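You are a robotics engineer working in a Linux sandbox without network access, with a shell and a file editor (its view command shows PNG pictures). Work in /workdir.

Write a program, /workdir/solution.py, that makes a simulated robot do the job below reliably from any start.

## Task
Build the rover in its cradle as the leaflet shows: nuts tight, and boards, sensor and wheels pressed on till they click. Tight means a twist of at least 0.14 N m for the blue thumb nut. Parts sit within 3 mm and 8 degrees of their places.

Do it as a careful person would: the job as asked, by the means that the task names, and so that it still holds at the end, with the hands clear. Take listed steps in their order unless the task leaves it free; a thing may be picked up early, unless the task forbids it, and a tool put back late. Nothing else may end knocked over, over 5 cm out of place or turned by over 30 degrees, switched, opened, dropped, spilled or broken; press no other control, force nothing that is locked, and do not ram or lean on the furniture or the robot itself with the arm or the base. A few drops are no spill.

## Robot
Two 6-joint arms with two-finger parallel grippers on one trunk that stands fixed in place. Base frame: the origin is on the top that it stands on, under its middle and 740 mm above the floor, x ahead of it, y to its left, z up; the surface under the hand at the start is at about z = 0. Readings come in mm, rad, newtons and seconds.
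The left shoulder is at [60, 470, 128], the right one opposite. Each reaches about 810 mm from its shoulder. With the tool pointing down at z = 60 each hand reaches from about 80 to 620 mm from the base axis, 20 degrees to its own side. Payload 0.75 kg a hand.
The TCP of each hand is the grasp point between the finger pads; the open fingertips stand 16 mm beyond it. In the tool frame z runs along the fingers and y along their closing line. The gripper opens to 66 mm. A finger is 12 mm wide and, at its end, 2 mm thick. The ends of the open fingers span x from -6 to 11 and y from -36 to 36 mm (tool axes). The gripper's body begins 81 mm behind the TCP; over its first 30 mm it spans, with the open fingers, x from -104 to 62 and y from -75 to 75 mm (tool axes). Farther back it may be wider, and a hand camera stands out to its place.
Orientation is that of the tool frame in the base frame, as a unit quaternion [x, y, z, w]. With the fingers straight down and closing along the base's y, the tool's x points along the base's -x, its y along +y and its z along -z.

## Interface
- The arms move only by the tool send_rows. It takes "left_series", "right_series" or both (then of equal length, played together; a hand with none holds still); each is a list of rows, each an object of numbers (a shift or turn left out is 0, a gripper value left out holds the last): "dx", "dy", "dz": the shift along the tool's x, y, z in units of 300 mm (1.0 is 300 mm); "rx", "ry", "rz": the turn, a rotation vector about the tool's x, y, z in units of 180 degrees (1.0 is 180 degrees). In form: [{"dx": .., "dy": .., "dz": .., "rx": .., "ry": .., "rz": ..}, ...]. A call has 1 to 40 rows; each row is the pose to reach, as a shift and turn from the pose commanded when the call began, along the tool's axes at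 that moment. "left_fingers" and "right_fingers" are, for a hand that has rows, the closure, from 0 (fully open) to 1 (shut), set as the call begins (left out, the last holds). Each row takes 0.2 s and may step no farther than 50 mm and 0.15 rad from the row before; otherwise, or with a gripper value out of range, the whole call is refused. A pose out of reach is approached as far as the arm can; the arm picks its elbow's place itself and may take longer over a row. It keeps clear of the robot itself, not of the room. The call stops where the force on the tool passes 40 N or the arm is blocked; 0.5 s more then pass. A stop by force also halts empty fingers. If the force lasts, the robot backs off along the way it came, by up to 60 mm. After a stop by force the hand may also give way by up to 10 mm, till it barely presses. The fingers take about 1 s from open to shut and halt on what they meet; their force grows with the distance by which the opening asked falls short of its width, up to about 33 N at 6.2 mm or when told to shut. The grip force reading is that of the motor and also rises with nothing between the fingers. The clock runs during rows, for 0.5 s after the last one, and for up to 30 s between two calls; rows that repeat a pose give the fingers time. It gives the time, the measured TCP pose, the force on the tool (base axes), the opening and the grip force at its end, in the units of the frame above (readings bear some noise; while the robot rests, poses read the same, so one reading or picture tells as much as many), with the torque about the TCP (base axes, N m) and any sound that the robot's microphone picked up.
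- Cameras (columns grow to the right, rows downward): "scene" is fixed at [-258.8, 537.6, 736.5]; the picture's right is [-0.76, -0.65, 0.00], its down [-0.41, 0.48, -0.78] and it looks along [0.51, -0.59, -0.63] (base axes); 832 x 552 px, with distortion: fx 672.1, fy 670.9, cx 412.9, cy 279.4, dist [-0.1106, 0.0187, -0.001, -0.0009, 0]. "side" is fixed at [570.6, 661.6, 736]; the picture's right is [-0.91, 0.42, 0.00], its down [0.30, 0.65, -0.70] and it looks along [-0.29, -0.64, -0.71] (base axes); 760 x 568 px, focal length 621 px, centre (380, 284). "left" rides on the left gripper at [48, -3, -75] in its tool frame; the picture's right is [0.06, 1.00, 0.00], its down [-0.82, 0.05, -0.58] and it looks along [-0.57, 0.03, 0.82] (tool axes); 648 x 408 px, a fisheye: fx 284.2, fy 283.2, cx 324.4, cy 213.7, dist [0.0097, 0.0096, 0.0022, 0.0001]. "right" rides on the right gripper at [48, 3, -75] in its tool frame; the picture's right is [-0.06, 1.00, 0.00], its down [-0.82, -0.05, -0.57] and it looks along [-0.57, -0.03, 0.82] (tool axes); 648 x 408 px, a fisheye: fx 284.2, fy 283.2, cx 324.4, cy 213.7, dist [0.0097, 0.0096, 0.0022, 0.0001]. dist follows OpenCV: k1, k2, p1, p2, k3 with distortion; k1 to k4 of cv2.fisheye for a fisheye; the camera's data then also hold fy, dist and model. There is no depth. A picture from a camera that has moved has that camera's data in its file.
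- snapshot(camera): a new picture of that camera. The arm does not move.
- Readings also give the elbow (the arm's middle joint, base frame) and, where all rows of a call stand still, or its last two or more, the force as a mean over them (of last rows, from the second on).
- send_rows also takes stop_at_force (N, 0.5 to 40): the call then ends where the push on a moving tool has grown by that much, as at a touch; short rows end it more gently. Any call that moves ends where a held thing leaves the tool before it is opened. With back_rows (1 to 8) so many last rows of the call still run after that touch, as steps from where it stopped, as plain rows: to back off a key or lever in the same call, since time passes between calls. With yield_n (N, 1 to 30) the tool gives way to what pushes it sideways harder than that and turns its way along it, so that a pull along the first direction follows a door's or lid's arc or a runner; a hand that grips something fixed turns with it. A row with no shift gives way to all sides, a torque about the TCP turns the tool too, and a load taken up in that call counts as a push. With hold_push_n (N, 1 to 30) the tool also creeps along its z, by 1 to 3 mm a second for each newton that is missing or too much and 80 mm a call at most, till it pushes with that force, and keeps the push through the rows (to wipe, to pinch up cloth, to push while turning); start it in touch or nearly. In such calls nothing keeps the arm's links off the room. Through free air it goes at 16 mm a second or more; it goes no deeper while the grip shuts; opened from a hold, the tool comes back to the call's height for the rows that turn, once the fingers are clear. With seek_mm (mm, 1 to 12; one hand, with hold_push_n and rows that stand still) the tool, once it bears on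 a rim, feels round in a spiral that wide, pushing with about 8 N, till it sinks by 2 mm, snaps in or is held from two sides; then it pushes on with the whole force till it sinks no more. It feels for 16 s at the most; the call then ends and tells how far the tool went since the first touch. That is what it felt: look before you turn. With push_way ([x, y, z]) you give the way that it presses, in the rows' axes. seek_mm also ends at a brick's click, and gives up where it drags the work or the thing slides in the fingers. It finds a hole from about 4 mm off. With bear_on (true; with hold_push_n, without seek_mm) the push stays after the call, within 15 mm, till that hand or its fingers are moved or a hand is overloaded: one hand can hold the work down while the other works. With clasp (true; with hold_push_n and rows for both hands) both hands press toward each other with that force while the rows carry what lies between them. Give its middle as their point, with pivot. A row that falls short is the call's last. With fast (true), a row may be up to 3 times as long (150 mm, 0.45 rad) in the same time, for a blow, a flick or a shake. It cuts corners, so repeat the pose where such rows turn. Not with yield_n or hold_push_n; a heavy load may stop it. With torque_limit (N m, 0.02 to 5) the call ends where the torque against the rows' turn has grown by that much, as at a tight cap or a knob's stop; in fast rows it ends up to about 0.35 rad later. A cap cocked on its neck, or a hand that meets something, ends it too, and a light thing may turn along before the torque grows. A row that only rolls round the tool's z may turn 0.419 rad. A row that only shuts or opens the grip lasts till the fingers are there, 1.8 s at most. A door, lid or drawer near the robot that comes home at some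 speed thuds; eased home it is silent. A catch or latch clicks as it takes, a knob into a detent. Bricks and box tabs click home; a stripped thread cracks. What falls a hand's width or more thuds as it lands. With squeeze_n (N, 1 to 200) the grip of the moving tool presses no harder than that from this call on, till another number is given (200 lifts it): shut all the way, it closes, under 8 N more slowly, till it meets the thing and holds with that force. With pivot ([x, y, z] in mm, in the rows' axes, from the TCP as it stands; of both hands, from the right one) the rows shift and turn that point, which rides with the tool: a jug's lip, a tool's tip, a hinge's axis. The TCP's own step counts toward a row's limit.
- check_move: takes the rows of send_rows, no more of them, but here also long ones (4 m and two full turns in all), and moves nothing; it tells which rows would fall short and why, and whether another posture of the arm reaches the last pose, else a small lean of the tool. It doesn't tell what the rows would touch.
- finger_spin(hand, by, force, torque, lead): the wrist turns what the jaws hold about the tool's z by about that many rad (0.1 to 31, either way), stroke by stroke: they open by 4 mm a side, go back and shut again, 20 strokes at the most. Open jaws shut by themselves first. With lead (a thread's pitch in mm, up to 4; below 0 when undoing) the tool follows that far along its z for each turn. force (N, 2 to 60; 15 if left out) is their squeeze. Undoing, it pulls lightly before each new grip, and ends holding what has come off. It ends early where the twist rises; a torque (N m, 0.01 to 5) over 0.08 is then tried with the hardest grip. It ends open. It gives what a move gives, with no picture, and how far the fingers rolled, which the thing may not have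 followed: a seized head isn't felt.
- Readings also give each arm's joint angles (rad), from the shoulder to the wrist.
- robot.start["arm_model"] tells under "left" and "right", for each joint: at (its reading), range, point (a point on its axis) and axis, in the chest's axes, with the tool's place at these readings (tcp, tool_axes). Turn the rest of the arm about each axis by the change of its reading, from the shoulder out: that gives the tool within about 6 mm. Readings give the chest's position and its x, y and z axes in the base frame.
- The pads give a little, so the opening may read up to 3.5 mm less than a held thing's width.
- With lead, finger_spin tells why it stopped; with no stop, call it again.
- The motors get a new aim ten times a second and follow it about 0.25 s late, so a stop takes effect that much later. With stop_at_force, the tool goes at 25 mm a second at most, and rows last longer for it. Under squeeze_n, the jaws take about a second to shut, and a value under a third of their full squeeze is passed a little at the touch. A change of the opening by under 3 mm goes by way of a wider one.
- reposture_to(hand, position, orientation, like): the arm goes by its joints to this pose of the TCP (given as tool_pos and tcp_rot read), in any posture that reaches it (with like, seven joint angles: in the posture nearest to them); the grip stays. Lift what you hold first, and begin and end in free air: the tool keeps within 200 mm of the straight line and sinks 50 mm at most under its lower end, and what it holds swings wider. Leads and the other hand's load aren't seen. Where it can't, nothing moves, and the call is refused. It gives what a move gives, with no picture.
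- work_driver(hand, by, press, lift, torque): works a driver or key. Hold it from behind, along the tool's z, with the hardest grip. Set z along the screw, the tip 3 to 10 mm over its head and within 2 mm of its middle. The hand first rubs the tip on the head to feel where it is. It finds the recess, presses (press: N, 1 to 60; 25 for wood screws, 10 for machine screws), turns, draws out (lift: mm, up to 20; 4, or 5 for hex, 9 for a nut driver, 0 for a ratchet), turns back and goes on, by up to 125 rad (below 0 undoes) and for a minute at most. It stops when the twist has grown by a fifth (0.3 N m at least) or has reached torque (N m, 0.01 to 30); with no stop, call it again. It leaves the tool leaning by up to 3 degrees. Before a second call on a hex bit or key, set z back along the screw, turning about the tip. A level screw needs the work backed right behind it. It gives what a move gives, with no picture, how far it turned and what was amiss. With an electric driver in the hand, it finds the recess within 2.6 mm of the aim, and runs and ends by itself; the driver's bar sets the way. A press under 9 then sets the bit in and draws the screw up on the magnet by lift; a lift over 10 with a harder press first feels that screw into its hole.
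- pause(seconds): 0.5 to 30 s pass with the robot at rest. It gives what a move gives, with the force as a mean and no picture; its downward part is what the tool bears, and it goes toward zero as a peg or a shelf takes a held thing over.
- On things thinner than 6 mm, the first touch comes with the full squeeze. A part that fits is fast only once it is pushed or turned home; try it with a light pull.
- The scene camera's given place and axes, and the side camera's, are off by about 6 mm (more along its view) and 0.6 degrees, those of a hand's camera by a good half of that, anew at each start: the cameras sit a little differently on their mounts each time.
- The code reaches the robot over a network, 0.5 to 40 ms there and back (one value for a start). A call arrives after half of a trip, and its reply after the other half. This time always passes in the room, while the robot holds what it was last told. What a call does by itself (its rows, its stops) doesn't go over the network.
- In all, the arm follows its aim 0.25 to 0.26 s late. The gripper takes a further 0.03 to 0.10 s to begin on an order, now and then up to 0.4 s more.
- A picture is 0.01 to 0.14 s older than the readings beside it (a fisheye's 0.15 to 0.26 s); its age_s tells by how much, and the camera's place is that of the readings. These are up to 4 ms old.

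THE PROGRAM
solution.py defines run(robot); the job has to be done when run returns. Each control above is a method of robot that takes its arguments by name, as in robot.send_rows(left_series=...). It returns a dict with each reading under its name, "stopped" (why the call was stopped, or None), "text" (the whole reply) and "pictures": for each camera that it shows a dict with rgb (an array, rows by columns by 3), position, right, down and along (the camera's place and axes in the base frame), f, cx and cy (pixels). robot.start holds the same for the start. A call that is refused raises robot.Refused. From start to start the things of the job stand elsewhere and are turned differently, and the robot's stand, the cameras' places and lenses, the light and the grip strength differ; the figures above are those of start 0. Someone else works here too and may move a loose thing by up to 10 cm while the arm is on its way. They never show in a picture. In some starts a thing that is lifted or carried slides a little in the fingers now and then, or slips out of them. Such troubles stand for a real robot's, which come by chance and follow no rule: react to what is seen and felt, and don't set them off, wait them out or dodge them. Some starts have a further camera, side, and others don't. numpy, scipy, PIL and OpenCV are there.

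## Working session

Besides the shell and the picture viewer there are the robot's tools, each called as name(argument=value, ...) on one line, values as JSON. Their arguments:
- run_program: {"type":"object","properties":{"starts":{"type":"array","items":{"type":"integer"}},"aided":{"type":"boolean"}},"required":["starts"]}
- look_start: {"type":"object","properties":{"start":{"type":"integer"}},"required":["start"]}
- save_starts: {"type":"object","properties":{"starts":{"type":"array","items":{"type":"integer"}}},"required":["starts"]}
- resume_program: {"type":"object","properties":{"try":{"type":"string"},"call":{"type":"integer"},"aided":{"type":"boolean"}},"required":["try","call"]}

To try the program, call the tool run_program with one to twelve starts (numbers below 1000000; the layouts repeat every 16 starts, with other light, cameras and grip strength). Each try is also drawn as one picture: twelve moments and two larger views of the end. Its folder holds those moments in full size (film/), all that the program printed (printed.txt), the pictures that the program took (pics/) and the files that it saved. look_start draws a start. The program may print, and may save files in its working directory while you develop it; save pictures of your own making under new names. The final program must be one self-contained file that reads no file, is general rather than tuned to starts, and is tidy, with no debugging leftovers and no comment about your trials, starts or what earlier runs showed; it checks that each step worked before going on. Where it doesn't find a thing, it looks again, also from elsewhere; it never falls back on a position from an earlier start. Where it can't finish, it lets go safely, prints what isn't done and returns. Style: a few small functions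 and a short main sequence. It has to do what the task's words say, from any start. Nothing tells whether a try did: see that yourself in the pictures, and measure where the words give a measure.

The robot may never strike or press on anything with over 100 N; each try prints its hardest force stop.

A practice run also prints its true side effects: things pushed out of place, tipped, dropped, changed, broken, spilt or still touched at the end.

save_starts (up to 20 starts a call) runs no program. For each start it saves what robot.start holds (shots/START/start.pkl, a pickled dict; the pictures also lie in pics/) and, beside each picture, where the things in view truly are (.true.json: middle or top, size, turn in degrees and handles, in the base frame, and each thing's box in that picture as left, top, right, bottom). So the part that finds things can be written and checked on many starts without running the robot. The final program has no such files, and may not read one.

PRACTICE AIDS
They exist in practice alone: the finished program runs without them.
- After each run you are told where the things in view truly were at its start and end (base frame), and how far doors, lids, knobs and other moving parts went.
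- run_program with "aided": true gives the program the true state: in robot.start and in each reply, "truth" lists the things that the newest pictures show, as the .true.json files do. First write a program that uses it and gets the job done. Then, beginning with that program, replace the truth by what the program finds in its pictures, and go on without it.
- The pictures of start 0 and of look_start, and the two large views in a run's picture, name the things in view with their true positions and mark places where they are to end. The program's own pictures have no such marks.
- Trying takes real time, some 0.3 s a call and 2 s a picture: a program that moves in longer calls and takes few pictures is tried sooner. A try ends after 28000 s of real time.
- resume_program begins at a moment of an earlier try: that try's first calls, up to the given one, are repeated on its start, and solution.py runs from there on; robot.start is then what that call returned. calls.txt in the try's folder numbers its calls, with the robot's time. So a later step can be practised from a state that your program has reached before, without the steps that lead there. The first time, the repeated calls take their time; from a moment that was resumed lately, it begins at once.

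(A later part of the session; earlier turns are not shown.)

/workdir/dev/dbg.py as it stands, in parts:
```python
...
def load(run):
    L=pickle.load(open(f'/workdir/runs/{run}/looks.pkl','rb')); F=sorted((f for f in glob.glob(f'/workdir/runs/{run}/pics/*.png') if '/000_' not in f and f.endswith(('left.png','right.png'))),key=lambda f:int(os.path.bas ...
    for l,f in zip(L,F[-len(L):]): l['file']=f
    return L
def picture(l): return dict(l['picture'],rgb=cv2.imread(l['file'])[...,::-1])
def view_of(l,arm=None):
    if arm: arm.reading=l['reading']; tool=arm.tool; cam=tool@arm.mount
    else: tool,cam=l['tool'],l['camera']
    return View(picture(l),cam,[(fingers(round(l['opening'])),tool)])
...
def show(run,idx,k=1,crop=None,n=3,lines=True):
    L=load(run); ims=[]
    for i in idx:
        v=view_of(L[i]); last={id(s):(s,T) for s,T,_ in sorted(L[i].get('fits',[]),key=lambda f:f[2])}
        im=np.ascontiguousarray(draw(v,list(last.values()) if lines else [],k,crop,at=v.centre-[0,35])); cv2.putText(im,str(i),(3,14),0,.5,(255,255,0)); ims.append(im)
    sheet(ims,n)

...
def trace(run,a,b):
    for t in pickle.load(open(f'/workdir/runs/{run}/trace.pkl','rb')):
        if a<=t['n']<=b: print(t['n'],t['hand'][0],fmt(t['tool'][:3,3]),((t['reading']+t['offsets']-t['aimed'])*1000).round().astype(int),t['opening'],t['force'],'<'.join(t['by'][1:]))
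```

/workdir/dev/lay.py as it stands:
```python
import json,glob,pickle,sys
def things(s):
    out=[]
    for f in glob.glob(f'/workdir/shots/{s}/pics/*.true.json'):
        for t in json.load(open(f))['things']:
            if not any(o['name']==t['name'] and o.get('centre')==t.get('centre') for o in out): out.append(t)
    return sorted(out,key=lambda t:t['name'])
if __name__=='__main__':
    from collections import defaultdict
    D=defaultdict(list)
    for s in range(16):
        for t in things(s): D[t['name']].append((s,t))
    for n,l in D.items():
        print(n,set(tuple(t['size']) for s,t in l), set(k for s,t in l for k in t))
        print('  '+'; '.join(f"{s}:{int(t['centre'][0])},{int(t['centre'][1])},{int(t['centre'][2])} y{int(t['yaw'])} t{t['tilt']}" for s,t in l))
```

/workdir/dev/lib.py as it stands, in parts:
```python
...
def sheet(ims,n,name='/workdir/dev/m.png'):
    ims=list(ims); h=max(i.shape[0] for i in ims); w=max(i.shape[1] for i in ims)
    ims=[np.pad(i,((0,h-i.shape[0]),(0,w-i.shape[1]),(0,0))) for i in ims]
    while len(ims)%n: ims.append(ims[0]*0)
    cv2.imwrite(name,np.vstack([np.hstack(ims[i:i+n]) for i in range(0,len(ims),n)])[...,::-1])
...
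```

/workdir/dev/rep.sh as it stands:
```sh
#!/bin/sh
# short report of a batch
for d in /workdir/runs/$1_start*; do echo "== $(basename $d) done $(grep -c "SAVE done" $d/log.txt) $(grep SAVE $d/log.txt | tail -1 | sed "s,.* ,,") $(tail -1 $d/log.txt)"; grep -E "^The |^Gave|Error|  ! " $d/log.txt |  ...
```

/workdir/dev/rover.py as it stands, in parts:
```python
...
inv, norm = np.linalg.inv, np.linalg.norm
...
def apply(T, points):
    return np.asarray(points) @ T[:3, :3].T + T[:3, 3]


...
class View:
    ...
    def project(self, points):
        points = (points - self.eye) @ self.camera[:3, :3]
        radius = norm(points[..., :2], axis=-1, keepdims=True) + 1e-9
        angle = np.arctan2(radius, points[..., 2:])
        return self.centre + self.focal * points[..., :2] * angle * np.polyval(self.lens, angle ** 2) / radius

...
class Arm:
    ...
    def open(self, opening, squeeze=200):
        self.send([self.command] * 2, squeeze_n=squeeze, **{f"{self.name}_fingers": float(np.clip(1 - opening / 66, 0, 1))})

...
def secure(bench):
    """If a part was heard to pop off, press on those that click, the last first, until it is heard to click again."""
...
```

run_program(starts=[32,34,35,37,41,42,43,44,46,48,49,54], aided=true)

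```text
start 32: the program ran to its end; ended at 1654 s after 966 calls; force stops 0; side effects: none; picture: runs/055_start32/film.png
truly, at the start (base frame, mm): gear motor middle [257.0, 181.0, 11.0], turned 155.0 degrees; spacer sleeve middle [252.0, 122.0, 11.0], turned -116.0 degrees; gear motor middle [246.0, -209.0, 11.0], turned -27.0 degrees; spacer sleeve middle [195.0, 13.0, 11.0], turned 32.0 degrees; battery pack middle [138.0, 156.0, 9.0], turned 18.0 degrees; rover deck middle [489.0, 297.0, 12.0], turned -171.0 degrees; rover wheel middle [390.0, 135.0, 27.0], turned 0.0 degrees; blue thumb nut middle [430.0, -403.0, 7.0], turned -14.0 degrees; rover wheel middle [390.0, -255.0, 27.0], turned 0.0 degrees; blue thumb nut middle [512.0, -75.0, 7.0], turned -144.0 degrees; rover controller board middle [472.0, -173.0, 5.0], turned -146.0 degrees; motor shield middle [493.0, -333.0, 10.0], turned 145.0 degrees; distance sensor middle [418.0, 40.0, 14.0], turned -140.0 degrees; rover chassis middle [339.0, -60.0, 45.0], turned -90.0 degrees; rover leaflet middle [649.0, -95.0, 133.0], turned -90.0 degrees
truly, at the end (base frame, mm): gear motor middle [376.0, -10.0, 45.0], turned 91.0 degrees; spacer sleeve middle [407.0, -59.0, 45.0], turned -174.0 degrees; gear motor middle [377.0, -109.0, 45.0], turned 89.0 degrees; spacer sleeve middle [291.0, -60.0, 45.0], turned -1.0 degrees; battery pack middle [350.0, -59.0, 43.0], turned -89.0 degrees; rover deck middle [350.0, -60.0, 63.0], turned -89.0 degrees; rover wheel middle [398.0, 9.0, 45.0], turned 3.0 degrees; blue thumb nut middle [292.0, -60.0, 68.0], turned -159.0 degrees; rover wheel middle [399.0, -127.0, 45.0], turned 2.0 degrees; blue thumb nut middle [408.0, -59.0, 68.0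], turned 112.0 degrees; rover controller board middle [351.0, -60.0, 71.0], turned -89.0 degrees; motor shield middle [350.0, -60.0, 80.0], turned -89.0 degrees; distance sensor middle [266.0, -60.0, 48.0], turned -88.0 degrees; rover chassis middle [338.0, -60.0, 45.0], turned -89.0 degrees

start 34: the program ran to its end; ended at 709 s after 375 calls; force stops 6, the hardest at 43 N; side effects: none; picture: runs/055_start34/film.png
truly, at the start (base frame, mm): gear motor middle [227.0, 213.0, 11.0], turned 166.0 degrees; spacer sleeve middle [190.0, -80.0, 11.0], turned 69.0 degrees; gear motor middle [97.0, -38.0, 11.0], turned 24.0 degrees; spacer sleeve middle [57.0, 114.0, 11.0], turned 89.0 degrees; battery pack middle [232.0, 344.0, 9.0], turned 87.0 degrees; rover deck middle [427.0, 375.0, 15.0], turned -12.0 degrees; rover wheel middle [340.0, 235.0, 27.0], turned 0.0 degrees; blue thumb nut middle [124.0, -257.0, 7.0], turned 73.0 degrees; rover wheel middle [340.0, -155.0, 27.0], turned 0.0 degrees; blue thumb nut middle [416.0, -154.0, 7.0], turned 26.0 degrees; rover controller board middle [180.0, -169.0, 5.0], turned 160.0 degrees; motor shield middle [373.0, -301.0, 10.0], turned 95.0 degrees; distance sensor middle [400.0, -63.0, 14.0], turned -59.0 degrees; rover chassis middle [288.0, 40.0, 45.0], turned -90.0 degrees; rover leaflet middle [606.0, 46.0, 133.0], turned -89.0 degrees
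truly, at the end (base frame, mm): gear motor middle [327.0, 89.0, 45.0], turned 175.0 degrees; spacer sleeve middle [241.0, 40.0, 45.0], turned 66.0 degrees; gear motor middle [327.0, -10.0, 45.0], turned 4.0 degrees; spacer sleeve middle [357.0, 39.0, 45.0], turned 78.0 degrees; battery pack middle [299.0, 40.0, 43.0], turned 90.0 degrees; rover deck middle [429.0, 320.0, 7.0], turned -33.0 degrees; rover wheel middle [340.0, 235.0, 27.0], turned 0.0 degrees; blue thumb nut middle [124.0, -257.0, 7.0], turned 73.0 degrees; rover wheel middle [340.0, -155.0, 27.0], turned 0.0 degrees; blue thumb nut middle [416.0, -154.0, 7.0], turned 26.0 degrees; rover controller board middle [180.0, -169.0, 5.0], turned 160.0 degrees; motor shield middle [373.0, -301.0, 10.0], turned 95.0 degrees; distance sensor middle [400.0, -63.0, 14.0], turned -59.0 degrees; rover chassis middle [288.0, 40.0, 45.0], turned -90.0 degrees

start 35: the program ran to its end; ended at 1658 s after 982 calls; force stops 0; side effects: none; picture: runs/055_start35/film.png
truly, at the start (base frame, mm): gear motor middle [235.0, 207.0, 11.0], turned -150.0 degrees; spacer sleeve middle [113.0, -226.0, 11.0], turned -28.0 degrees; gear motor middle [87.0, -98.0, 11.0], turned 32.0 degrees; spacer sleeve middle [302.0, -129.0, 11.0], turned -116.0 degrees; battery pack middle [397.0, 116.0, 9.0], turned -107.0 degrees; rover deck middle [400.0, 319.0, 19.0], turned -81.0 degrees; rover wheel middle [340.0, 185.0, 27.0], turned 0.0 degrees; blue thumb nut middle [26.0, -352.0, 7.0], turned 151.0 degrees; rover wheel middle [340.0, -205.0, 27.0], turned 0.0 degrees; blue thumb nut middle [184.0, -248.0, 7.0], turned -61.0 degrees; rover controller board middle [180.0, -145.0, 5.0], turned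 -158.0 degrees; motor shield middle [280.0, -371.0, 10.0], turned -132.0 degrees; distance sensor middle [379.0, -301.0, 14.0], turned 35.0 degrees; rover chassis middle [289.0, -10.0, 45.0], turned -90.0 degrees; rover leaflet middle [602.0, 6.0, 133.0], turned -91.0 degrees
truly, at the end (base frame, mm): gear motor middle [326.0, 40.0, 45.0], turned 92.0 degrees; spacer sleeve middle [358.0, -10.0, 45.0], turned 17.0 degrees; gear motor middle [327.0, -59.0, 45.0], turned 89.0 degrees; spacer sleeve middle [242.0, -10.0, 45.0], turned -15.0 degrees; battery pack middle [299.0, -10.0, 43.0], turned -90.0 degrees; rover deck middle [300.0, -10.0, 63.0], turned -90.0 degrees; rover wheel middle [348.0, 59.0, 45.0], turned 3.0 degrees; blue thumb nut middle [358.0, -10.0, 68.0], turned -142.0 degrees; rover wheel middle [348.0, -78.0, 45.0], turned 1.0 degrees; blue thumb nut middle [242.0, -10.0, 68.0], turned -107.0 degrees; rover controller board middle [301.0, -10.0, 71.0], turned -89.0 degrees; motor shield middle [300.0, -10.0, 80.0], turned -89.0 degrees; distance sensor middle [216.0, -10.0, 48.0], turned -91.0 degrees

start 37: the program ran to its end; ended at 1671 s after 964 calls; force stops 0; side effects: none; picture: runs/055_start37/film.png
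truly, at the start (base frame, mm): gear motor middle [170.0, 76.0, 11.0], turned 165.0 degrees; spacer sleeve middle [94.0, -123.0, 11.0], turned 23.0 degrees; gear motor middle [245.0, -281.0, 11.0], turned -32.0 degrees; spacer sleeve middle [310.0, 114.0, 11.0], turned -32.0 degrees; battery pack middle [454.0, 54.0, 9.0], turned -179.0 degrees; rover deck middle [403.0, 287.0, 16.0], turned 66.0 degrees; rover wheel middle [390.0, 135.0, 27.0], turned 0.0 degrees; blue thumb nut middle [482.0, -211.0, 7.0], turned -50.0 degrees; rover wheel middle [390.0, -255.0, 27.0], turned 0.0 degrees; blue thumb nut middle [438.0, -149.0, 7.0], turned -79.0 degrees; rover controller board middle [243.0, -433.0, 5.0], turned 45.0 degrees; motor shield middle [274.0, -193.0, 10.0], turned -87.0 degrees; distance sensor middle [378.0, -405.0, 14.0], turned 28.0 degrees; rover chassis middle [339.0, -60.0, 45.0], turned -90.0 degrees; rover leaflet middle [657.0, 73.0, 133.0], turned -90.0 degrees
truly, at the end (base frame, mm): gear motor middle [377.0, -10.0, 45.0], turned 90.0 degrees; spacer sleeve middle [408.0, -59.0, 45.0], turned -51.0 degrees; gear motor middle [377.0, -109.0, 45.0], turned 89.0 degrees; spacer sleeve middle [291.0, -60.0, 45.0], turned -49.0 degrees; battery pack middle [350.0, -60.0, 43.0], turned -90.0 degrees; rover deck middle [350.0, -60.0, 63.0], turned -90.0 degrees; rover wheel middle [398.0, 9.0, 45.0], turned 2.0 degrees; blue thumb nut middle [408.0, -59.0, 68.0], turned 98.0 degrees; rover wheel middle [398.0, -128.0, 45.0], turned 1.0 degrees; blue thumb nut middle [292.0, -60.0, 68.0], turned 144.0 degrees; rover controller board middle [351.0, -60.0, 71.0], turned -90.0 degrees; motor shield middle [350.0, -60.0, 80.0], turned -90.0 degrees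; distance sensor middle [266.0, -60.0, 48.0], turned -91.0 degrees; rover chassis middle [338.0, -60.0, 45.0], turned -90.0 degrees

start 41: the program ran to its end; ended at 1838 s after 1105 calls; force stops 0; side effects: none; picture: runs/055_start41/film.png
truly, at the start (base frame, mm): gear motor middle [199.0, 142.0, 11.0], turned 146.0 degrees; spacer sleeve middle [501.0, -16.0, 11.0], turned 154.0 degrees; gear motor middle [258.0, -139.0, 11.0], turned 35.0 degrees; spacer sleeve middle [296.0, 317.0, 11.0], turned 36.0 degrees; battery pack middle [97.0, -24.0, 9.0], turned -6.0 degrees; rover deck middle [469.0, 296.0, 16.0], turned -19.0 degrees; rover wheel middle [390.0, 185.0, 27.0], turned 0.0 degrees; blue thumb nut middle [285.0, -222.0, 7.0], turned 109.0 degrees; rover wheel middle [390.0, -205.0, 27.0], turned 0.0 degrees; blue thumb nut middle [345.0, 126.0, 7.0], turned -65.0 degrees; rover controller board middle [304.0, -418.0, 5.0], turned 142.0 degrees; motor shield middle [351.0, -288.0, 10.0], turned -22.0 degrees; distance sensor middle [503.0, -210.0, 14.0], turned 129.0 degrees; rover chassis middle [339.0, -10.0, 45.0], turned -90.0 degrees; rover leaflet middle [641.0, -13.0, 133.0], turned -90.0 degrees
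truly, at the end (base frame, mm): gear motor middle [377.0, 40.0, 45.0], turned 90.0 degrees; spacer sleeve middle [292.0, -10.0, 45.0], turned 129.0 degrees; gear motor middle [377.0, -59.0, 45.0], turned 89.0 degrees; spacer sleeve middle [408.0, -10.0, 45.0], turned 64.0 degrees; battery pack middle [350.0, -9.0, 43.0], turned 90.0 degrees; rover deck middle [350.0, -10.0, 63.0], turned -90.0 degrees; rover wheel middle [398.0, 58.0, 45.0], turned 2.0 degrees; blue thumb nut middle [408.0, -10.0, 68.0], turned -118.0 degrees; rover wheel middle [398.0, -78.0, 45.0], turned 1.0 degrees; blue thumb nut middle [292.0, -10.0, 68.0], turned 86.0 degrees; rover controller board middle [350.0, -10.0, 71.0], turned -90.0 degrees; motor shield middle [350.0, -10.0, 80.0], turned -90.0 degrees; distance sensor middle [266.0, -10.0, 48.0], turned -90.0 degrees

start 42: the program ran to its end; ended at 1602 s after 946 calls; force stops 0; side effects: none; picture: runs/055_start42/film.png
truly, at the start (base frame, mm): gear motor middle [154.0, 191.0, 11.0], turned -172.0 degrees; spacer sleeve middle [324.0, -43.0, 11.0], turned 175.0 degrees; gear motor middle [29.0, -201.0, 11.0], turned -10.0 degrees; spacer sleeve middle [39.0, 239.0, 11.0], turned 104.0 degrees; battery pack middle [-12.0, 108.0, 9.0], turned 17.0 degrees; rover deck middle [270.0, 341.0, 15.0], turned -27.0 degrees; rover wheel middle [240.0, 185.0, 27.0], turned 0.0 degrees; blue thumb nut middle [328.0, 141.0, 7.0], turned -57.0 degrees; rover wheel middle [240.0, -205.0, 27.0], turned 0.0 degrees; blue thumb nut middle [201.0, 136.0, 7.0], turned 162.0 degrees; rover controller board middle [16.0, -321.0, 5.0], turned -23.0 degrees; motor shield middle [145.0, -289.0, 10.0], turned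 -81.0 degrees; distance sensor middle [312.0, -332.0, 14.0], turned -127.0 degrees; rover leaflet middle [478.0, 35.0, 133.0], turned -86.0 degrees; rover chassis middle [189.0, -10.0, 45.0], turned -90.0 degrees
truly, at the end (base frame, mm): gear motor middle [227.0, 39.0, 45.0], turned 91.0 degrees; spacer sleeve middle [142.0, -10.0, 45.0], turned 145.0 degrees; gear motor middle [226.0, -60.0, 45.0], turned 89.0 degrees; spacer sleeve middle [257.0, -10.0, 45.0], turned 161.0 degrees; battery pack middle [200.0, -10.0, 43.0], turned 90.0 degrees; rover deck middle [200.0, -11.0, 63.0], turned -90.0 degrees; rover wheel middle [248.0, 58.0, 45.0], turned 3.0 degrees; blue thumb nut middle [142.0, -10.0, 68.0], turned -82.0 degrees; rover wheel middle [248.0, -79.0, 45.0], turned 172.0 degrees; blue thumb nut middle [258.0, -10.0, 68.0], turned 113.0 degrees; rover controller board middle [200.0, -11.0, 71.0], turned -90.0 degrees; motor shield middle [200.0, -11.0, 80.0], turned -90.0 degrees; distance sensor middle [116.0, -10.0, 48.0], turned -89.0 degrees; rover leaflet middle [478.0, 35.0, 133.0], turned -86.0 degrees

start 43: the program ran to its end; ended at 1712 s after 1026 calls; force stops 0; side effects: none; picture: runs/055_start43/film.png
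truly, at the start (base frame, mm): gear motor middle [78.0, 247.0, 11.0], turned 166.0 degrees; spacer sleeve middle [20.0, 170.0, 11.0], turned 71.0 degrees; gear motor middle [48.0, -83.0, 11.0], turned -6.0 degrees; spacer sleeve middle [348.0, 171.0, 11.0], turned 27.0 degrees; battery pack middle [31.0, 310.0, 9.0], turned 79.0 degrees; rover deck middle [222.0, 399.0, 15.0], turned 150.0 degrees; rover wheel middle [240.0, 235.0, 27.0], turned 0.0 degrees; blue thumb nut middle [259.0, 137.0, 7.0], turned 112.0 degrees; rover wheel middle [240.0, -155.0, 27.0], turned 0.0 degrees; blue thumb nut middle [268.0, -204.0, 7.0], turned 11.0 degrees; rover controller board middle [-54.0, -254.0, 5.0], turned 28.0 degrees; motor shield middle [282.0, -335.0, 10.0], turned 32.0 degrees; distance sensor middle [297.0, -78.0, 14.0], turned -129.0 degrees; rover chassis middle [189.0, 40.0, 45.0], turned -90.0 degrees; rover leaflet middle [495.0, -11.0, 133.0], turned -91.0 degrees
truly, at the end (base frame, mm): gear motor middle [226.0, 90.0, 45.0], turned 91.0 degrees; spacer sleeve middle [258.0, 41.0, 45.0], turned 143.0 degrees; gear motor middle [227.0, -9.0, 45.0], turned 89.0 degrees; spacer sleeve middle [142.0, 40.0, 45.0], turned 101.0 degrees; battery pack middle [199.0, 40.0, 43.0], turned -90.0 degrees; rover deck middle [200.0, 40.0, 63.0], turned -90.0 degrees; rover wheel middle [248.0, 109.0, 45.0], turned 2.0 degrees; blue thumb nut middle [142.0, 40.0, 68.0], turned -179.0 degrees; rover wheel middle [248.0, -28.0, 45.0], turned 1.0 degrees; blue thumb nut middle [258.0, 41.0, 68.0], turned -143.0 degrees; rover controller board middle [200.0, 40.0, 71.0], turned -90.0 degrees; motor shield middle [200.0, 40.0, 80.0], turned -90.0 degrees; distance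 sensor middle [116.0, 40.0, 48.0], turned -89.0 degrees; rover chassis middle [188.0, 40.0, 45.0], turned -90.0 degrees

start 44: the program ran to its end; ended at 1814 s after 1053 calls; force stops 0; side effects: none; picture: runs/055_start44/film.png
truly, at the start (base frame, mm): gear motor middle [266.0, 121.0, 11.0], turned 138.0 degrees; spacer sleeve middle [173.0, 218.0, 11.0], turned -7.0 degrees; gear motor middle [153.0, -145.0, 11.0], turned -6.0 degrees; spacer sleeve middle [203.0, 203.0, 11.0], turned 80.0 degrees; battery pack middle [128.0, 33.0, 9.0], turned 10.0 degrees; rover deck middle [464.0, 383.0, 13.0], turned 158.0 degrees; rover wheel middle [390.0, 185.0, 27.0], turned 0.0 degrees; blue thumb nut middle [431.0, -100.0, 7.0], turned 158.0 degrees; rover wheel middle [390.0, -205.0, 27.0], turned 0.0 degrees; blue thumb nut middle [423.0, 124.0, 7.0], turned 117.0 degrees; rover controller board middle [365.0, -316.0, 5.0], turned 117.0 degrees; motor shield middle [504.0, -397.0, 10.0], turned -66.0 degrees; distance sensor middle [502.0, -62.0, 14.0], turned -83.0 degrees; rover chassis middle [339.0, -10.0, 45.0], turned -90.0 degrees; rover leaflet middle [656.0, 27.0, 133.0], turned -89.0 degrees
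truly, at the end (base frame, mm): gear motor middle [377.0, 39.0, 45.0], turned 90.0 degrees; spacer sleeve middle [292.0, -9.0, 45.0], turned -148.0 degrees; gear motor middle [376.0, -60.0, 45.0], turned 88.0 degrees; spacer sleeve middle [408.0, -10.0, 45.0], turned 93.0 degrees; battery pack middle [350.0, -10.0, 43.0], turned 89.0 degrees; rover deck middle [349.0, -11.0, 63.0], turned -90.0 degrees; rover wheel middle [399.0, 58.0, 45.0], turned 2.0 degrees; blue thumb nut middle [408.0, -10.0, 68.0], turned 91.0 degrees; rover wheel middle [397.0, -79.0, 45.0], turned 1.0 degrees; blue thumb nut middle [292.0, -10.0, 68.0], turned -26.0 degrees; rover controller board middle [350.0, -11.0, 71.0], turned -90.0 degrees; motor shield middle [349.0, -11.0, 80.0], turned -90.0 degrees; distance sensor middle [266.0, -10.0, 48.0], turned -91.0 degrees

start 46: the program ran to its end; ended at 1739 s after 1069 calls; force stops 0; side effects: none; picture: runs/055_start46/film.png
truly, at the start (base frame, mm): gear motor middle [281.0, 181.0, 11.0], turned 169.0 degrees; spacer sleeve middle [474.0, 92.0, 11.0], turned -45.0 degrees; gear motor middle [265.0, -167.0, 11.0], turned -26.0 degrees; spacer sleeve middle [454.0, -148.0, 11.0], turned 49.0 degrees; battery pack middle [390.0, 132.0, 9.0], turned -101.0 degrees; rover deck middle [285.0, 306.0, 7.0], turned 18.0 degrees; rover wheel middle [390.0, 185.0, 27.0], turned 0.0 degrees; blue thumb nut middle [322.0, -257.0, 7.0], turned 114.0 degrees; rover wheel middle [390.0, -205.0, 27.0], turned 0.0 degrees; blue thumb nut middle [157.0, -28.0, 7.0], turned 164.0 degrees; rover controller board middle [296.0, -379.0, 5.0], turned 141.0 degrees; motor shield middle [149.0, -301.0, 10.0], turned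 -23.0 degrees; distance sensor middle [477.0, -95.0, 14.0], turned 46.0 degrees; rover chassis middle [339.0, -10.0, 45.0], turned -90.0 degrees; rover leaflet middle [647.0, -15.0, 133.0], turned -95.0 degrees
truly, at the end (base frame, mm): gear motor middle [376.0, 40.0, 45.0], turned 92.0 degrees; spacer sleeve middle [408.0, -9.0, 45.0], turned -62.0 degrees; gear motor middle [377.0, -59.0, 45.0], turned 90.0 degrees; spacer sleeve middle [292.0, -10.0, 45.0], turned -11.0 degrees; battery pack middle [350.0, -10.0, 43.0], turned 90.0 degrees; rover deck middle [350.0, -9.0, 63.0], turned -89.0 degrees; rover wheel middle [397.0, 59.0, 45.0], turned 3.0 degrees; blue thumb nut middle [292.0, -10.0, 68.0], turned 28.0 degrees; rover wheel middle [399.0, -77.0, 45.0], turned 2.0 degrees; blue thumb nut middle [408.0, -9.0, 68.0], turned 60.0 degrees; rover controller board middle [351.0, -9.0, 71.0], turned -89.0 degrees; motor shield middle [350.0, -9.0, 80.0], turned -89.0 degrees; distance sensor middle [266.0, -10.0, 48.0], turned -89.0 degrees

start 48: the program ran to its end; ended at 1766 s after 1056 calls; force stops 0; side effects: none; picture: runs/055_start48/film.png
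truly, at the start (base frame, mm): gear motor middle [257.0, 181.0, 11.0], turned 155.0 degrees; spacer sleeve middle [252.0, 122.0, 11.0], turned -116.0 degrees; gear motor middle [246.0, -209.0, 11.0], turned -27.0 degrees; spacer sleeve middle [195.0, 13.0, 11.0], turned 32.0 degrees; battery pack middle [138.0, 156.0, 9.0], turned 18.0 degrees; rover deck middle [489.0, 297.0, 12.0], turned -171.0 degrees; rover wheel middle [390.0, 135.0, 27.0], turned 0.0 degrees; blue thumb nut middle [430.0, -403.0, 7.0], turned -14.0 degrees; rover wheel middle [390.0, -255.0, 27.0], turned 0.0 degrees; blue thumb nut middle [512.0, -75.0, 7.0], turned -144.0 degrees; rover controller board middle [472.0, -173.0, 5.0], turned -146.0 degrees; motor shield middle [493.0, -333.0, 10.0], turned 145.0 degrees; distance sensor middle [418.0, 40.0, 14.0], turned -140.0 degrees; rover chassis middle [339.0, -60.0, 45.0], turned -90.0 degrees; rover leaflet middle [649.0, -95.0, 133.0], turned -90.0 degrees
truly, at the end (base frame, mm): gear motor middle [376.0, -10.0, 45.0], turned 91.0 degrees; spacer sleeve middle [407.0, -60.0, 45.0], turned -175.0 degrees; gear motor middle [377.0, -109.0, 45.0], turned 89.0 degrees; spacer sleeve middle [292.0, -60.0, 45.0], turned 38.0 degrees; battery pack middle [350.0, -59.0, 43.0], turned -90.0 degrees; rover deck middle [350.0, -60.0, 63.0], turned -90.0 degrees; rover wheel middle [398.0, 9.0, 45.0], turned 3.0 degrees; blue thumb nut middle [292.0, -60.0, 68.0], turned -7.0 degrees; rover wheel middle [398.0, -128.0, 45.0], turned 1.0 degrees; blue thumb nut middle [408.0, -60.0, 68.0], turned 113.0 degrees; rover controller board middle [351.0, -60.0, 71.0], turned -90.0 degrees; motor shield middle [350.0, -60.0, 80.0], turned -90.0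 degrees; distance sensor middle [266.0, -60.0, 48.0], turned -90.0 degrees; rover chassis middle [338.0, -60.0, 45.0], turned -90.0 degrees

start 49: the program ran to its end; ended at 1573 s after 918 calls; force stops 0; side effects: none; picture: runs/055_start49/film.png
truly, at the start (base frame, mm): gear motor middle [172.0, 85.0, 11.0], turned -145.0 degrees; spacer sleeve middle [196.0, -79.0, 11.0], turned -45.0 degrees; gear motor middle [157.0, -192.0, 11.0], turned 9.0 degrees; spacer sleeve middle [483.0, 79.0, 11.0], turned -44.0 degrees; battery pack middle [91.0, 8.0, 9.0], turned 155.0 degrees; rover deck middle [382.0, 359.0, 10.0], turned -126.0 degrees; rover wheel middle [390.0, 185.0, 27.0], turned 0.0 degrees; blue thumb nut middle [580.0, -146.0, 7.0], turned -177.0 degrees; rover wheel middle [390.0, -205.0, 27.0], turned 0.0 degrees; blue thumb nut middle [416.0, 89.0, 7.0], turned -123.0 degrees; rover controller board middle [183.0, -296.0, 5.0], turned 17.0 degrees; motor shield middle [400.0, -117.0, 10.0], turned -163.0 degrees; distance sensor middle [459.0, 165.0, 14.0], turned 106.0 degrees; rover chassis middle [339.0, -10.0, 45.0], turned -90.0 degrees; rover leaflet middle [656.0, 113.0, 133.0], turned -90.0 degrees
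truly, at the end (base frame, mm): gear motor middle [376.0, 40.0, 45.0], turned 92.0 degrees; spacer sleeve middle [292.0, -10.0, 45.0], turned -13.0 degrees; gear motor middle [377.0, -59.0, 45.0], turned 90.0 degrees; battery pack middle [349.0, -10.0, 43.0], turned -89.0 degrees; rover deck middle [349.0, -9.0, 63.0], turned -90.0 degrees; rover wheel middle [397.0, 59.0, 45.0], turned 4.0 degrees; blue thumb nut middle [408.0, -9.0, 68.0], turned -168.0 degrees; rover wheel middle [399.0, -77.0, 45.0], turned 2.0 degrees; blue thumb nut middle [292.0, -10.0, 68.0], turned 0.0 degrees; rover controller board middle [350.0, -9.0, 71.0], turned -90.0 degrees; motor shield middle [349.0, -9.0, 80.0], turned -90.0 degrees; distance sensor middle [266.0, -11.0, 48.0], turned -89.0 degrees

start 54: the program ran to its end; ended at 1812 s after 1071 calls; force stops 0; side effects: none; picture: runs/055_start54/film.png
truly, at the start (base frame, mm): gear motor middle [233.0, 174.0, 11.0], turned 176.0 degrees; spacer sleeve middle [89.0, 80.0, 11.0], turned 85.0 degrees; gear motor middle [281.0, -225.0, 11.0], turned 8.0 degrees; spacer sleeve middle [366.0, 122.0, 11.0], turned 143.0 degrees; battery pack middle [72.0, 270.0, 9.0], turned -113.0 degrees; rover deck middle [320.0, 379.0, 17.0], turned 50.0 degrees; rover wheel middle [340.0, 235.0, 27.0], turned 0.0 degrees; blue thumb nut middle [187.0, -298.0, 7.0], turned -127.0 degrees; rover wheel middle [340.0, -155.0, 27.0], turned 0.0 degrees; blue thumb nut middle [298.0, 163.0, 7.0], turned 170.0 degrees; rover controller board middle [103.0, -139.0, 5.0], turned -162.0 degrees; motor shield middle [202.0, -152.0, 10.0], turned -57.0 degrees; distance sensor middle [391.0, -249.0, 14.0], turned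 24.0 degrees; rover chassis middle [289.0, 40.0, 45.0], turned -90.0 degrees; rover leaflet middle [533.0, 53.0, 133.0], turned -87.0 degrees
truly, at the end (base frame, mm): gear motor middle [327.0, 90.0, 45.0], turned 91.0 degrees; spacer sleeve middle [242.0, 40.0, 45.0], turned -109.0 degrees; gear motor middle [326.0, -9.0, 45.0], turned 89.0 degrees; spacer sleeve middle [358.0, 39.0, 45.0], turned 160.0 degrees; battery pack middle [300.0, 40.0, 43.0], turned -90.0 degrees; rover deck middle [299.0, 39.0, 63.0], turned -90.0 degrees; rover wheel middle [348.0, 108.0, 45.0], turned 3.0 degrees; blue thumb nut middle [242.0, 40.0, 68.0], turned -29.0 degrees; rover wheel middle [348.0, -28.0, 45.0], turned 2.0 degrees; blue thumb nut middle [358.0, 40.0, 68.0], turned -154.0 degrees; rover controller board middle [300.0, 39.0, 71.0], turned -90.0 degrees; motor shield middle [299.0, 39.0, 80.0], turned -90.0 degrees; distance sensor middle [216.0, 40.0, 48.0], turned -91.0 degrees; rover chassis middle [288.0, 40.0, 45.0], turned -90.0 degrees
```

```bash
cd /workdir; dev/rep.sh 055
```

```text
== 055_start32 done 13 t=1646 real 1717 cpu 110
      1 The deck: no arm can bring it to its place.
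      1 The rover is built.
== 055_start34 done 5 t=524 real 797 cpu 76
      1   ! 269 send_rows {'stopped': 'stopped in row 7 (left hand): the held thing left the tool; the commanded pose is now the measured one', 'heard': 'thud
      1 The deck: the left arm was stopped.
      1   ! 286 send_rows {'stopped': 'stopped in row 3 (left hand): the force on the tool passed its limit at 41 N (the readings are from after the stop); th
      1 The deck: the left arm was stopped.
      1   ! 303 send_rows {'stopped': 'stopped in row 2 (left hand): the force on the tool passed its limit at 43 N (the readings are from after the stop); th
      1 The deck: the left arm was stopped.
      1   ! 320 send_rows {'stopped': 'stopped in row 3 (left hand): the force on the tool passed its limit at 42 N (the readings are from after the stop); th
      1 The deck: the left arm was stopped.
== 055_start35 done 13 t=1650 real 1778 cpu 115
      1 The right motor: it is not where it was.
      1 The rover is built.
== 055_start37 done 13 t=1662 real 1787 cpu 119
      1 The rear sleeve: it is not where it was.
      1 The rover is built.
== 055_start41 done 13 t=1830 real 1891 cpu 127
      1   ! 959 send_rows {'heard': 'pop'}
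      1 The rover is built.
== 055_start42 done 13 t=1594 real 1745 cpu 117
      1 The rover is built.
== 055_start43 done 13 t=1703 real 1787 cpu 123
      1 The rover is built.
== 055_start44 done 13 t=1806 real 1884 cpu 117
      1 The rover is built.
== 055_start46 done 13 t=1731 real 1904 cpu 119
      1 The rover is built.
== 055_start48 done 13 t=1757 real 1809 cpu 129
      1 The front sleeve: it is not where it was.
      1   ! 321 send_rows {'stopped': 'stopped in row 6 (left hand): the held thing left the tool; the commanded pose is now the measured one'}
      1 The deck: the left arm was stopped.
      1   ! 348 send_rows {'stopped': 'stopped in row 5 (right hand): the held thing left the tool; the commanded pose is now the measured one'}
      1 The deck: the right arm was stopped.
      1 The rover is built.
== 055_start49 done 13 t=1565 real 1721 cpu 103
      1 The rover is built.
== 055_start54 done 13 t=1804 real 1851 cpu 128
      1   ! 272 send_rows {'stopped': 'stopped in row 27 (left hand): the held thing left the tool; the commanded pose is now the measured one'}
      1 The deck: the left arm was stopped.
      1 The rover is built.
```

```bash
cd /workdir
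cp -r dev/src dev/src_055; grep -v truth runs/055_start34/log.txt | grep -A22 "^[0-9/]* deck" | head -32 | cut -c1-150; grep -B3 -A6 "no arm" runs/055_start32/log.txt | grep -v truth| cut -c1-150; cd dev; python3 -c "
from dbg import *
trace('055_start34',280,287)
L=load('055_start34'); i=[k for k,l in enumerate(L) if 269<l['call']<286]; print(i)
show('055_start34',i[:2]+i[-1:],n=3)"
```

```text
257/97 deck left 7.50 9.97 0 [418.7 377.9 9.9] [0.0 -0.0 0.0]
261/99 pick [1.4 -0.6 -0.6 0.3 0.2 0.4] [-0.2 0.7 -0.4 0.2 0.1 0.2]
263/100 pick [-0.8 -1.1 -0.4 0.3 0.1 -0.1] [-0.7 0.4 -0.5 0.2 0.2 0.2]
265/101 pick [0.5 -0.5 -0.1 -0.1 -0.1 0.1] [-1.0 0.7 -0.4 0.2 0.2 0.2]
267/101 closed [-1.0 -0.3 0.7 0.2 0.1 -0.1] 54.80 29.40
268/101 SAVE t=524
  ! 269 send_rows {'stopped': 'stopped in row 7 (left hand): the held thing left the tool; the commanded pose is now the measured one', 'heard': 'thud
The deck: the left arm was stopped.
269/101 SETBACK
276/103 around 0.96 [426.7 314.4 130.4] [421.6 322.3 1.3] [421.6 322.3 1.3]
279/103 deck left 10.42 9.97 0 [421.6 322.3 1.3] [0.0 -0.0 0.0]
283/105 pick [0.6 -0.1 0.1 0.1 0.0 0.3] [0.2 0.4 0.0 0.0 0.1 0.2]
  ! 286 send_rows {'stopped': 'stopped in row 3 (left hand): the force on the tool passed its limit at 41 N (the readings are from after the stop); th
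The deck: the left arm was stopped.
286/105 SETBACK
293/107 around 0.94 [421.8 322.3 1.4] [422.1 322.5 1.3] [422.1 322.5 1.3]
296/107 deck left 10.42 9.97 0 [422.1 322.5 1.3] [0.0 -0.0 0.0]
300/109 pick [1.2 0.2 -1.2 -0.2 -0.1 0.3] [0.5 0.1 -0.6 -0.1 -0.1 0.2]
  ! 303 send_rows {'stopped': 'stopped in row 2 (left hand): the force on the tool passed its limit at 43 N (the readings are from after the stop); th
The deck: the left arm was stopped.
303/109 SETBACK
310/111 around 0.94 [421.4 323.2 1.5] [422.0 322.5 1.5] [422.0 322.5 1.5]
313/111 deck left 10.04 9.97 0 [422.0 322.5 1.5] [0.0 -0.0 0.0]
317/113 pick [0.6 0.1 0.1 0.1 0.1 0.2] [0.1 0.1 0.1 0.0 0.0 0.1]
  ! 320 send_rows {'stopped': 'stopped in row 3 (left hand): the force on the tool passed its limit at 42 N (the readings are from after the stop); th
The deck: the left arm was stopped.
320/113 SETBACK
327/115 around 0.94 [421.8 322.5 1.3] [422.2 322.3 1.4] [422.2 322.3 1.4]
330/115 deck left 10.21 9.97 0 [422.2 322.3 1.4] [0.0 -0.0 0.0]
334/117 pick [1.2 -0.7 0.5 -0.1 0.0 0.3] [0.0 0.6 -0.0 -0.0 -0.1 0.1]
336/118 pick [0.2 -0.2 0.6 0.1 -0.0 0.1] [-0.1 0.9 0.5 0.0 -0.0 0.2]
  ! 339 send_rows {'stopped': 'stopped in row 3 (left hand): the force on the tool passed its limit at 42 N (the readings are from after the stop); th
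224/85 miss [-0.4 -0.6 -0.4 -0.7 0.5 -0.3] 0.78 0.78 [0.1 -0.1 -0.3 0.2 0.5 -0.1]
228/86 placed [-0.7 -0.4 -0.0 0.2 0.4 -0.1] 0.88 0.85
228/86 SAVE done t=449
The deck: no arm can bring it to its place.
234/86 SETBACK
242/88 around 0.91 [492.4 294.0 1.9] [487.0 297.4 6.9] [487.0 297.4 6.9]
245/88 deck left 13.93 16.97 0 [487.0 297.4 6.9] [-31.3 0.0 177.3]
249/90 pick [0.5 -0.4 -0.5 0.2 -0.0 0.1] [-0.2 0.2 -0.3 -0.0 0.1 0.1]
251/90 closed [1.3 0.2 -0.2 0.0 -0.2 -0.1] 54.70 30.90
280 l [425.9 330.6 78.4] [ 2 -5  1  5  1 -1] 65.8 [-2.8, 0.9, 1.5] move<travel<grasp
282 l [425.7 328.5 31.9] [-2 -1  2 -1 -3  5] 65.8 [2.9, -1.3, 0.3] move<approach<straddle
284 l [425.5 328.5 28.0] [  0 -24  -8  -5  28   5] 66.1 [-6.3, 2.6, 23.9] move<straddle<grasp
285 l [425.4 328.5 27.6] [  0 -48 -12  -5  34   7] 66.1 [-8.6, 2.1, 35.1] move<level<straddle
286 l [425.4 328.5 28.3] [  0 -77 -13  -5  37   7] 65.8 [-1.5, 0.3, 4.7] move<level<straddle
287 l [424.9 328.7 28.4] [ 0  0 -1  0  4  0] 65.8 [-0.5, 1.3, -0.2] settle<let_go<persist
[102, 103, 104, 105]
```

View /workdir/dev/m.png

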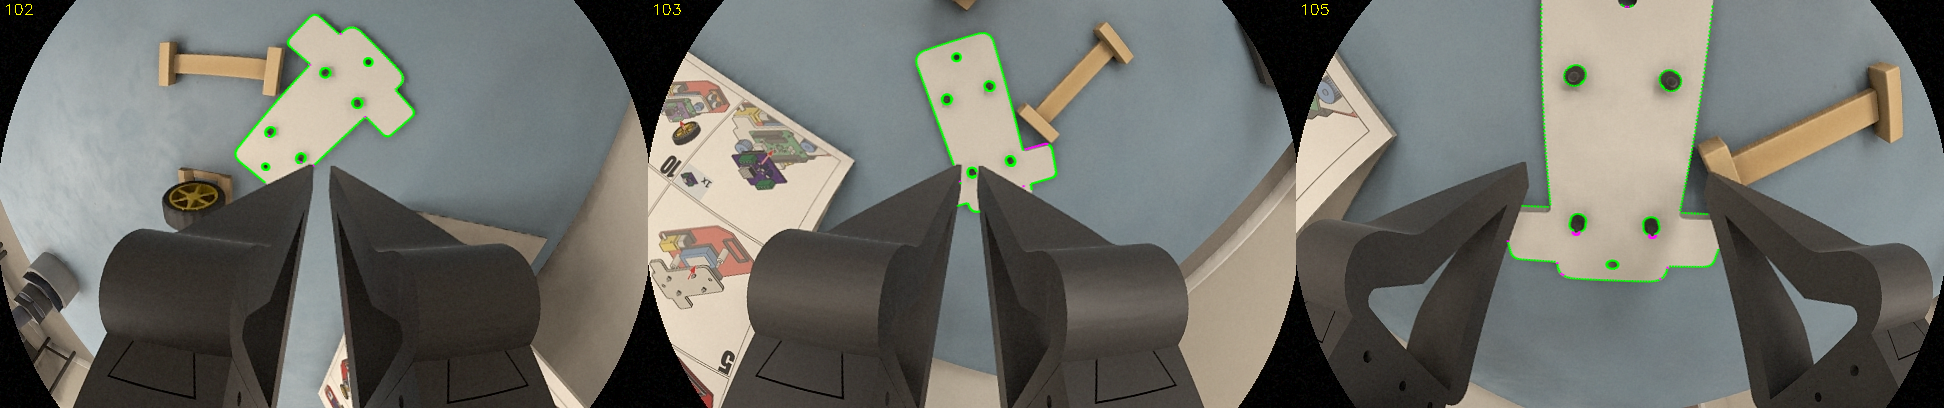

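```bash
cd /workdir/dev; python3 - <<'EOF'
from dbg import *
b=pickle.load(open('/workdir/runs/054_start2/state260.pkl','rb'))
L=load('054_start2'); ims=[]
for i,s in ((76,-1),(79,1)):
    v=view_of(L[i])
    for z in (0,10):
        g=np.stack(np.meshgrid(np.arange(0,100,.25),s*195+np.arange(50,-50,-.25),[z-34.]),-1)[:,:,0]
        im=cv2.remap(np.ascontiguousarray(v.picture['rgb']),v.project(apply(b.plate,g)).astype('float32'),None,cv2.INTER_CUBIC)
        im[::40]=im[::40]//2; im[:,::40]=im[:,::40]//2; ims.append(im)
    print(apply(inv(b.plate),v.eye))
sheet(ims,4)
EOF
```

```text
[   4.19 -239.91  297.2 ]
[ -0.96 233.44 298.25]
```

View /workdir/dev/m.png

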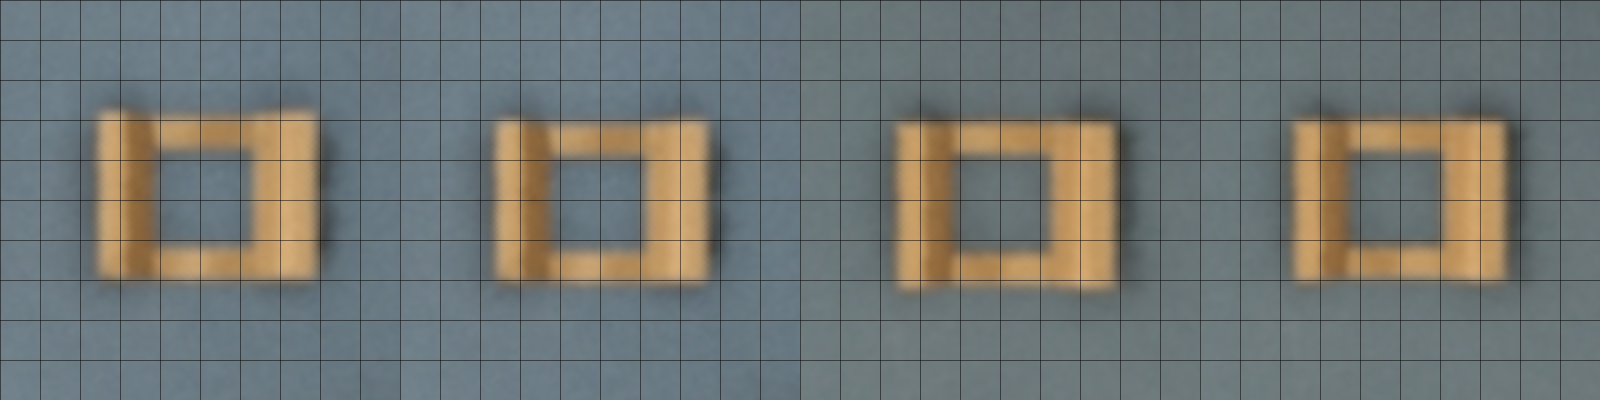

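```bash
cd /workdir/dev; python3 - <<'EOF'
from dbg import *
from collections import defaultdict
D=defaultdict(list)
for d in sorted(glob.glob('/workdir/runs/055_*')):
    if d.endswith('34'): continue
    for t in pickle.load(open(d+'/trace.pkl','rb')):
        D['<'.join(t['by'][1:])].append((t['force'][2],norm(t['force']),d[-2:],t['n']))
for k,v in D.items():
    f=np.array([x[:2] for x in v]); w=max(v,key=lambda x:x[1])
    if f[:,1].max()>8 or 'straddle' in k: print(f'{k:32}',len(v),np.percentile(f[:,0],[0,50,99,100]),np.percentile(f[:,1],[50,99,100]),w[2:])
EOF
```

```text
restart<prepare<run              22 [-5.8   2.45  3.64  3.7 ] [ 2.7  10.4  12.04] ('49', 1)
move<travel<look_from            368 [-5.8   0.3   3.83  4.8 ] [ 5.74 14.31 16.41] ('54', 17)
open<plan<fetch                  306 [-3.9 -0.4  2.9  3.7] [ 2.51 14.29 15.48] ('32', 272)
move<travel<grasp                161 [-3.9  2.1  3.4  3.4] [ 2.77  7.6  14.3 ] ('46', 938)
move<approach<straddle           387 [-4.1   0.9   2.51  3.  ] [ 2.93 18.92 20.61] ('41', 897)
move<straddle<grasp              150 [-0.5   1.1   2.75  3.  ] [ 2.58 10.04 13.86] ('41', 194)
open<grasp<pick                  149 [-0.7   2.1   4.91  5.1 ] [ 3.29 10.12 11.75] ('41', 195)
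move<pick<fetch                  149 [-4.8  -3.1  -0.54  0.6 ] [ 3.97 13.62 14.6 ] ('32', 201)
move<travel<insert               157 [-3.9  1.2  3.1  3.2] [ 3.49 18.74 19.35] ('54', 969)
move<approach<insert             533 [-4.1   0.4   4.29  8.1 ] [ 4.98 18.54 19.62] ('54', 983)
move<insert<place                144 [-3.6  -0.4   3.06  3.6 ] [ 4.99 15.18 15.35] ('37', 155)
press<lower<place                96 [ 0.4   5.45 10.06 11.3 ] [ 7.53 14.01 14.08] ('44', 233)
move<press<lower                 96 [-4.3  -0.7   4.14  4.9 ] [ 4.53 16.31 17.81] ('44', 266)
open<release<place               154 [-2.9  -0.45  6.47 10.9 ] [ 3.9  13.36 16.69] ('54', 1000)
move<rise<release                176 [-4.5  -2.55  1.73  2.2 ] [ 3.98 17.12 18.74] ('48', 324)
open<confirm<place               88 [-4.2  -2.15  2.34  3.3 ] [ 4.64 15.95 16.64] ('37', 165)
move<lower<place                 108 [-3.3   0.65 12.12 17.1 ] [ 4.11 17.01 18.64] ('37', 273)
open<release<let_go              18 [-2.7  -0.9   2.13  2.3 ] [3.05 9.58 9.64] ('48', 1054)
move<travel<tighten              22 [-2.6   1.65  2.88  2.9 ] [ 3.75 17.44 17.53] ('49', 550)
open<tighten<mount               22 [-3.3   1.55  3.02  3.1 ] [ 3.86 16.   16.4 ] ('35', 583)
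twists<tighten<mount             396 [-4.3   0.1   2.61  3.1 ] [ 3.76 14.83 16.42] ('46', 655)
move<stroke<tighten              492 [-6.    0.    3.92  4.9 ] [ 3.48 16.17 19.06] ('41', 786)
move<straddle<regrip             67 [-2.5   0.8   2.27  2.4 ] [ 4.98 20.62 21.25] ('41', 653)
open<regrip<stroke               230 [-3.5   0.4   6.81  7.6 ] [ 4.13 18.06 19.34] ('44', 668)
twists<stroke<tighten            2770 [-4.8  4.6 10.4 12. ] [ 6.44 16.34 19.85] ('44', 727)
open<stroke<tighten              175 [-4.3  -0.3   2.88  4.1 ] [ 3.77 17.93 19.2 ] ('41', 787)
move<level<regrip                134 [-4.6  -0.45  5.37  5.8 ] [ 7.75 19.81 21.04] ('41', 817)
move<stroke<<genexpr>            110 [-7.8   0.1   5.18  6.2 ] [ 4.58 17.2  19.35] ('41', 915)
twists<stroke<<genexpr>          324 [-3.7   6.   11.43 12.2 ] [ 8.01 16.6  16.99] ('41', 696)
open<stroke<<genexpr>            55 [-2.9   0.2   2.49  2.6 ] [ 3.33 15.08 15.86] ('41', 676)
move<rise<tighten                22 [-4.2  -1.8   1.55  1.7 ] [ 4.53 15.3  16.92] ('49', 775)
open<confirm<tighten             22 [-4.1  -2.4   0.83  1.  ] [ 4.64 13.13 13.71] ('35', 843)
move<level<straddle              45 [-3.    0.    2.36  2.4 ] [ 5.07 19.55 20.35] ('41', 654)
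press<insert<place               36 [-4.    1.3   6.91  7.3 ] [ 5.6  13.79 13.87] ('46', 204)
move<press<insert                36 [-3.9  -0.95  3.49  3.7 ] [ 4.44 14.94 15.38] ('46', 205)
click<place<mount                106 [-3.5   1.1   9.09  9.8 ] [ 5.51 14.96 16.1 ] ('54', 999)
open<touch<place                 11 [-2.5  -0.6   1.26  1.3 ] [ 4.07 10.95 11.04] ('48', 984)
move<approach<touch              11 [-1.8   0.4   9.36 10.1 ] [ 5.29 17.94 18.74] ('54', 995)
move<set_down<fetch              6 [-1.5   3.   16.25 16.3 ] [ 4.25 16.69 16.76] ('41', 150)
```

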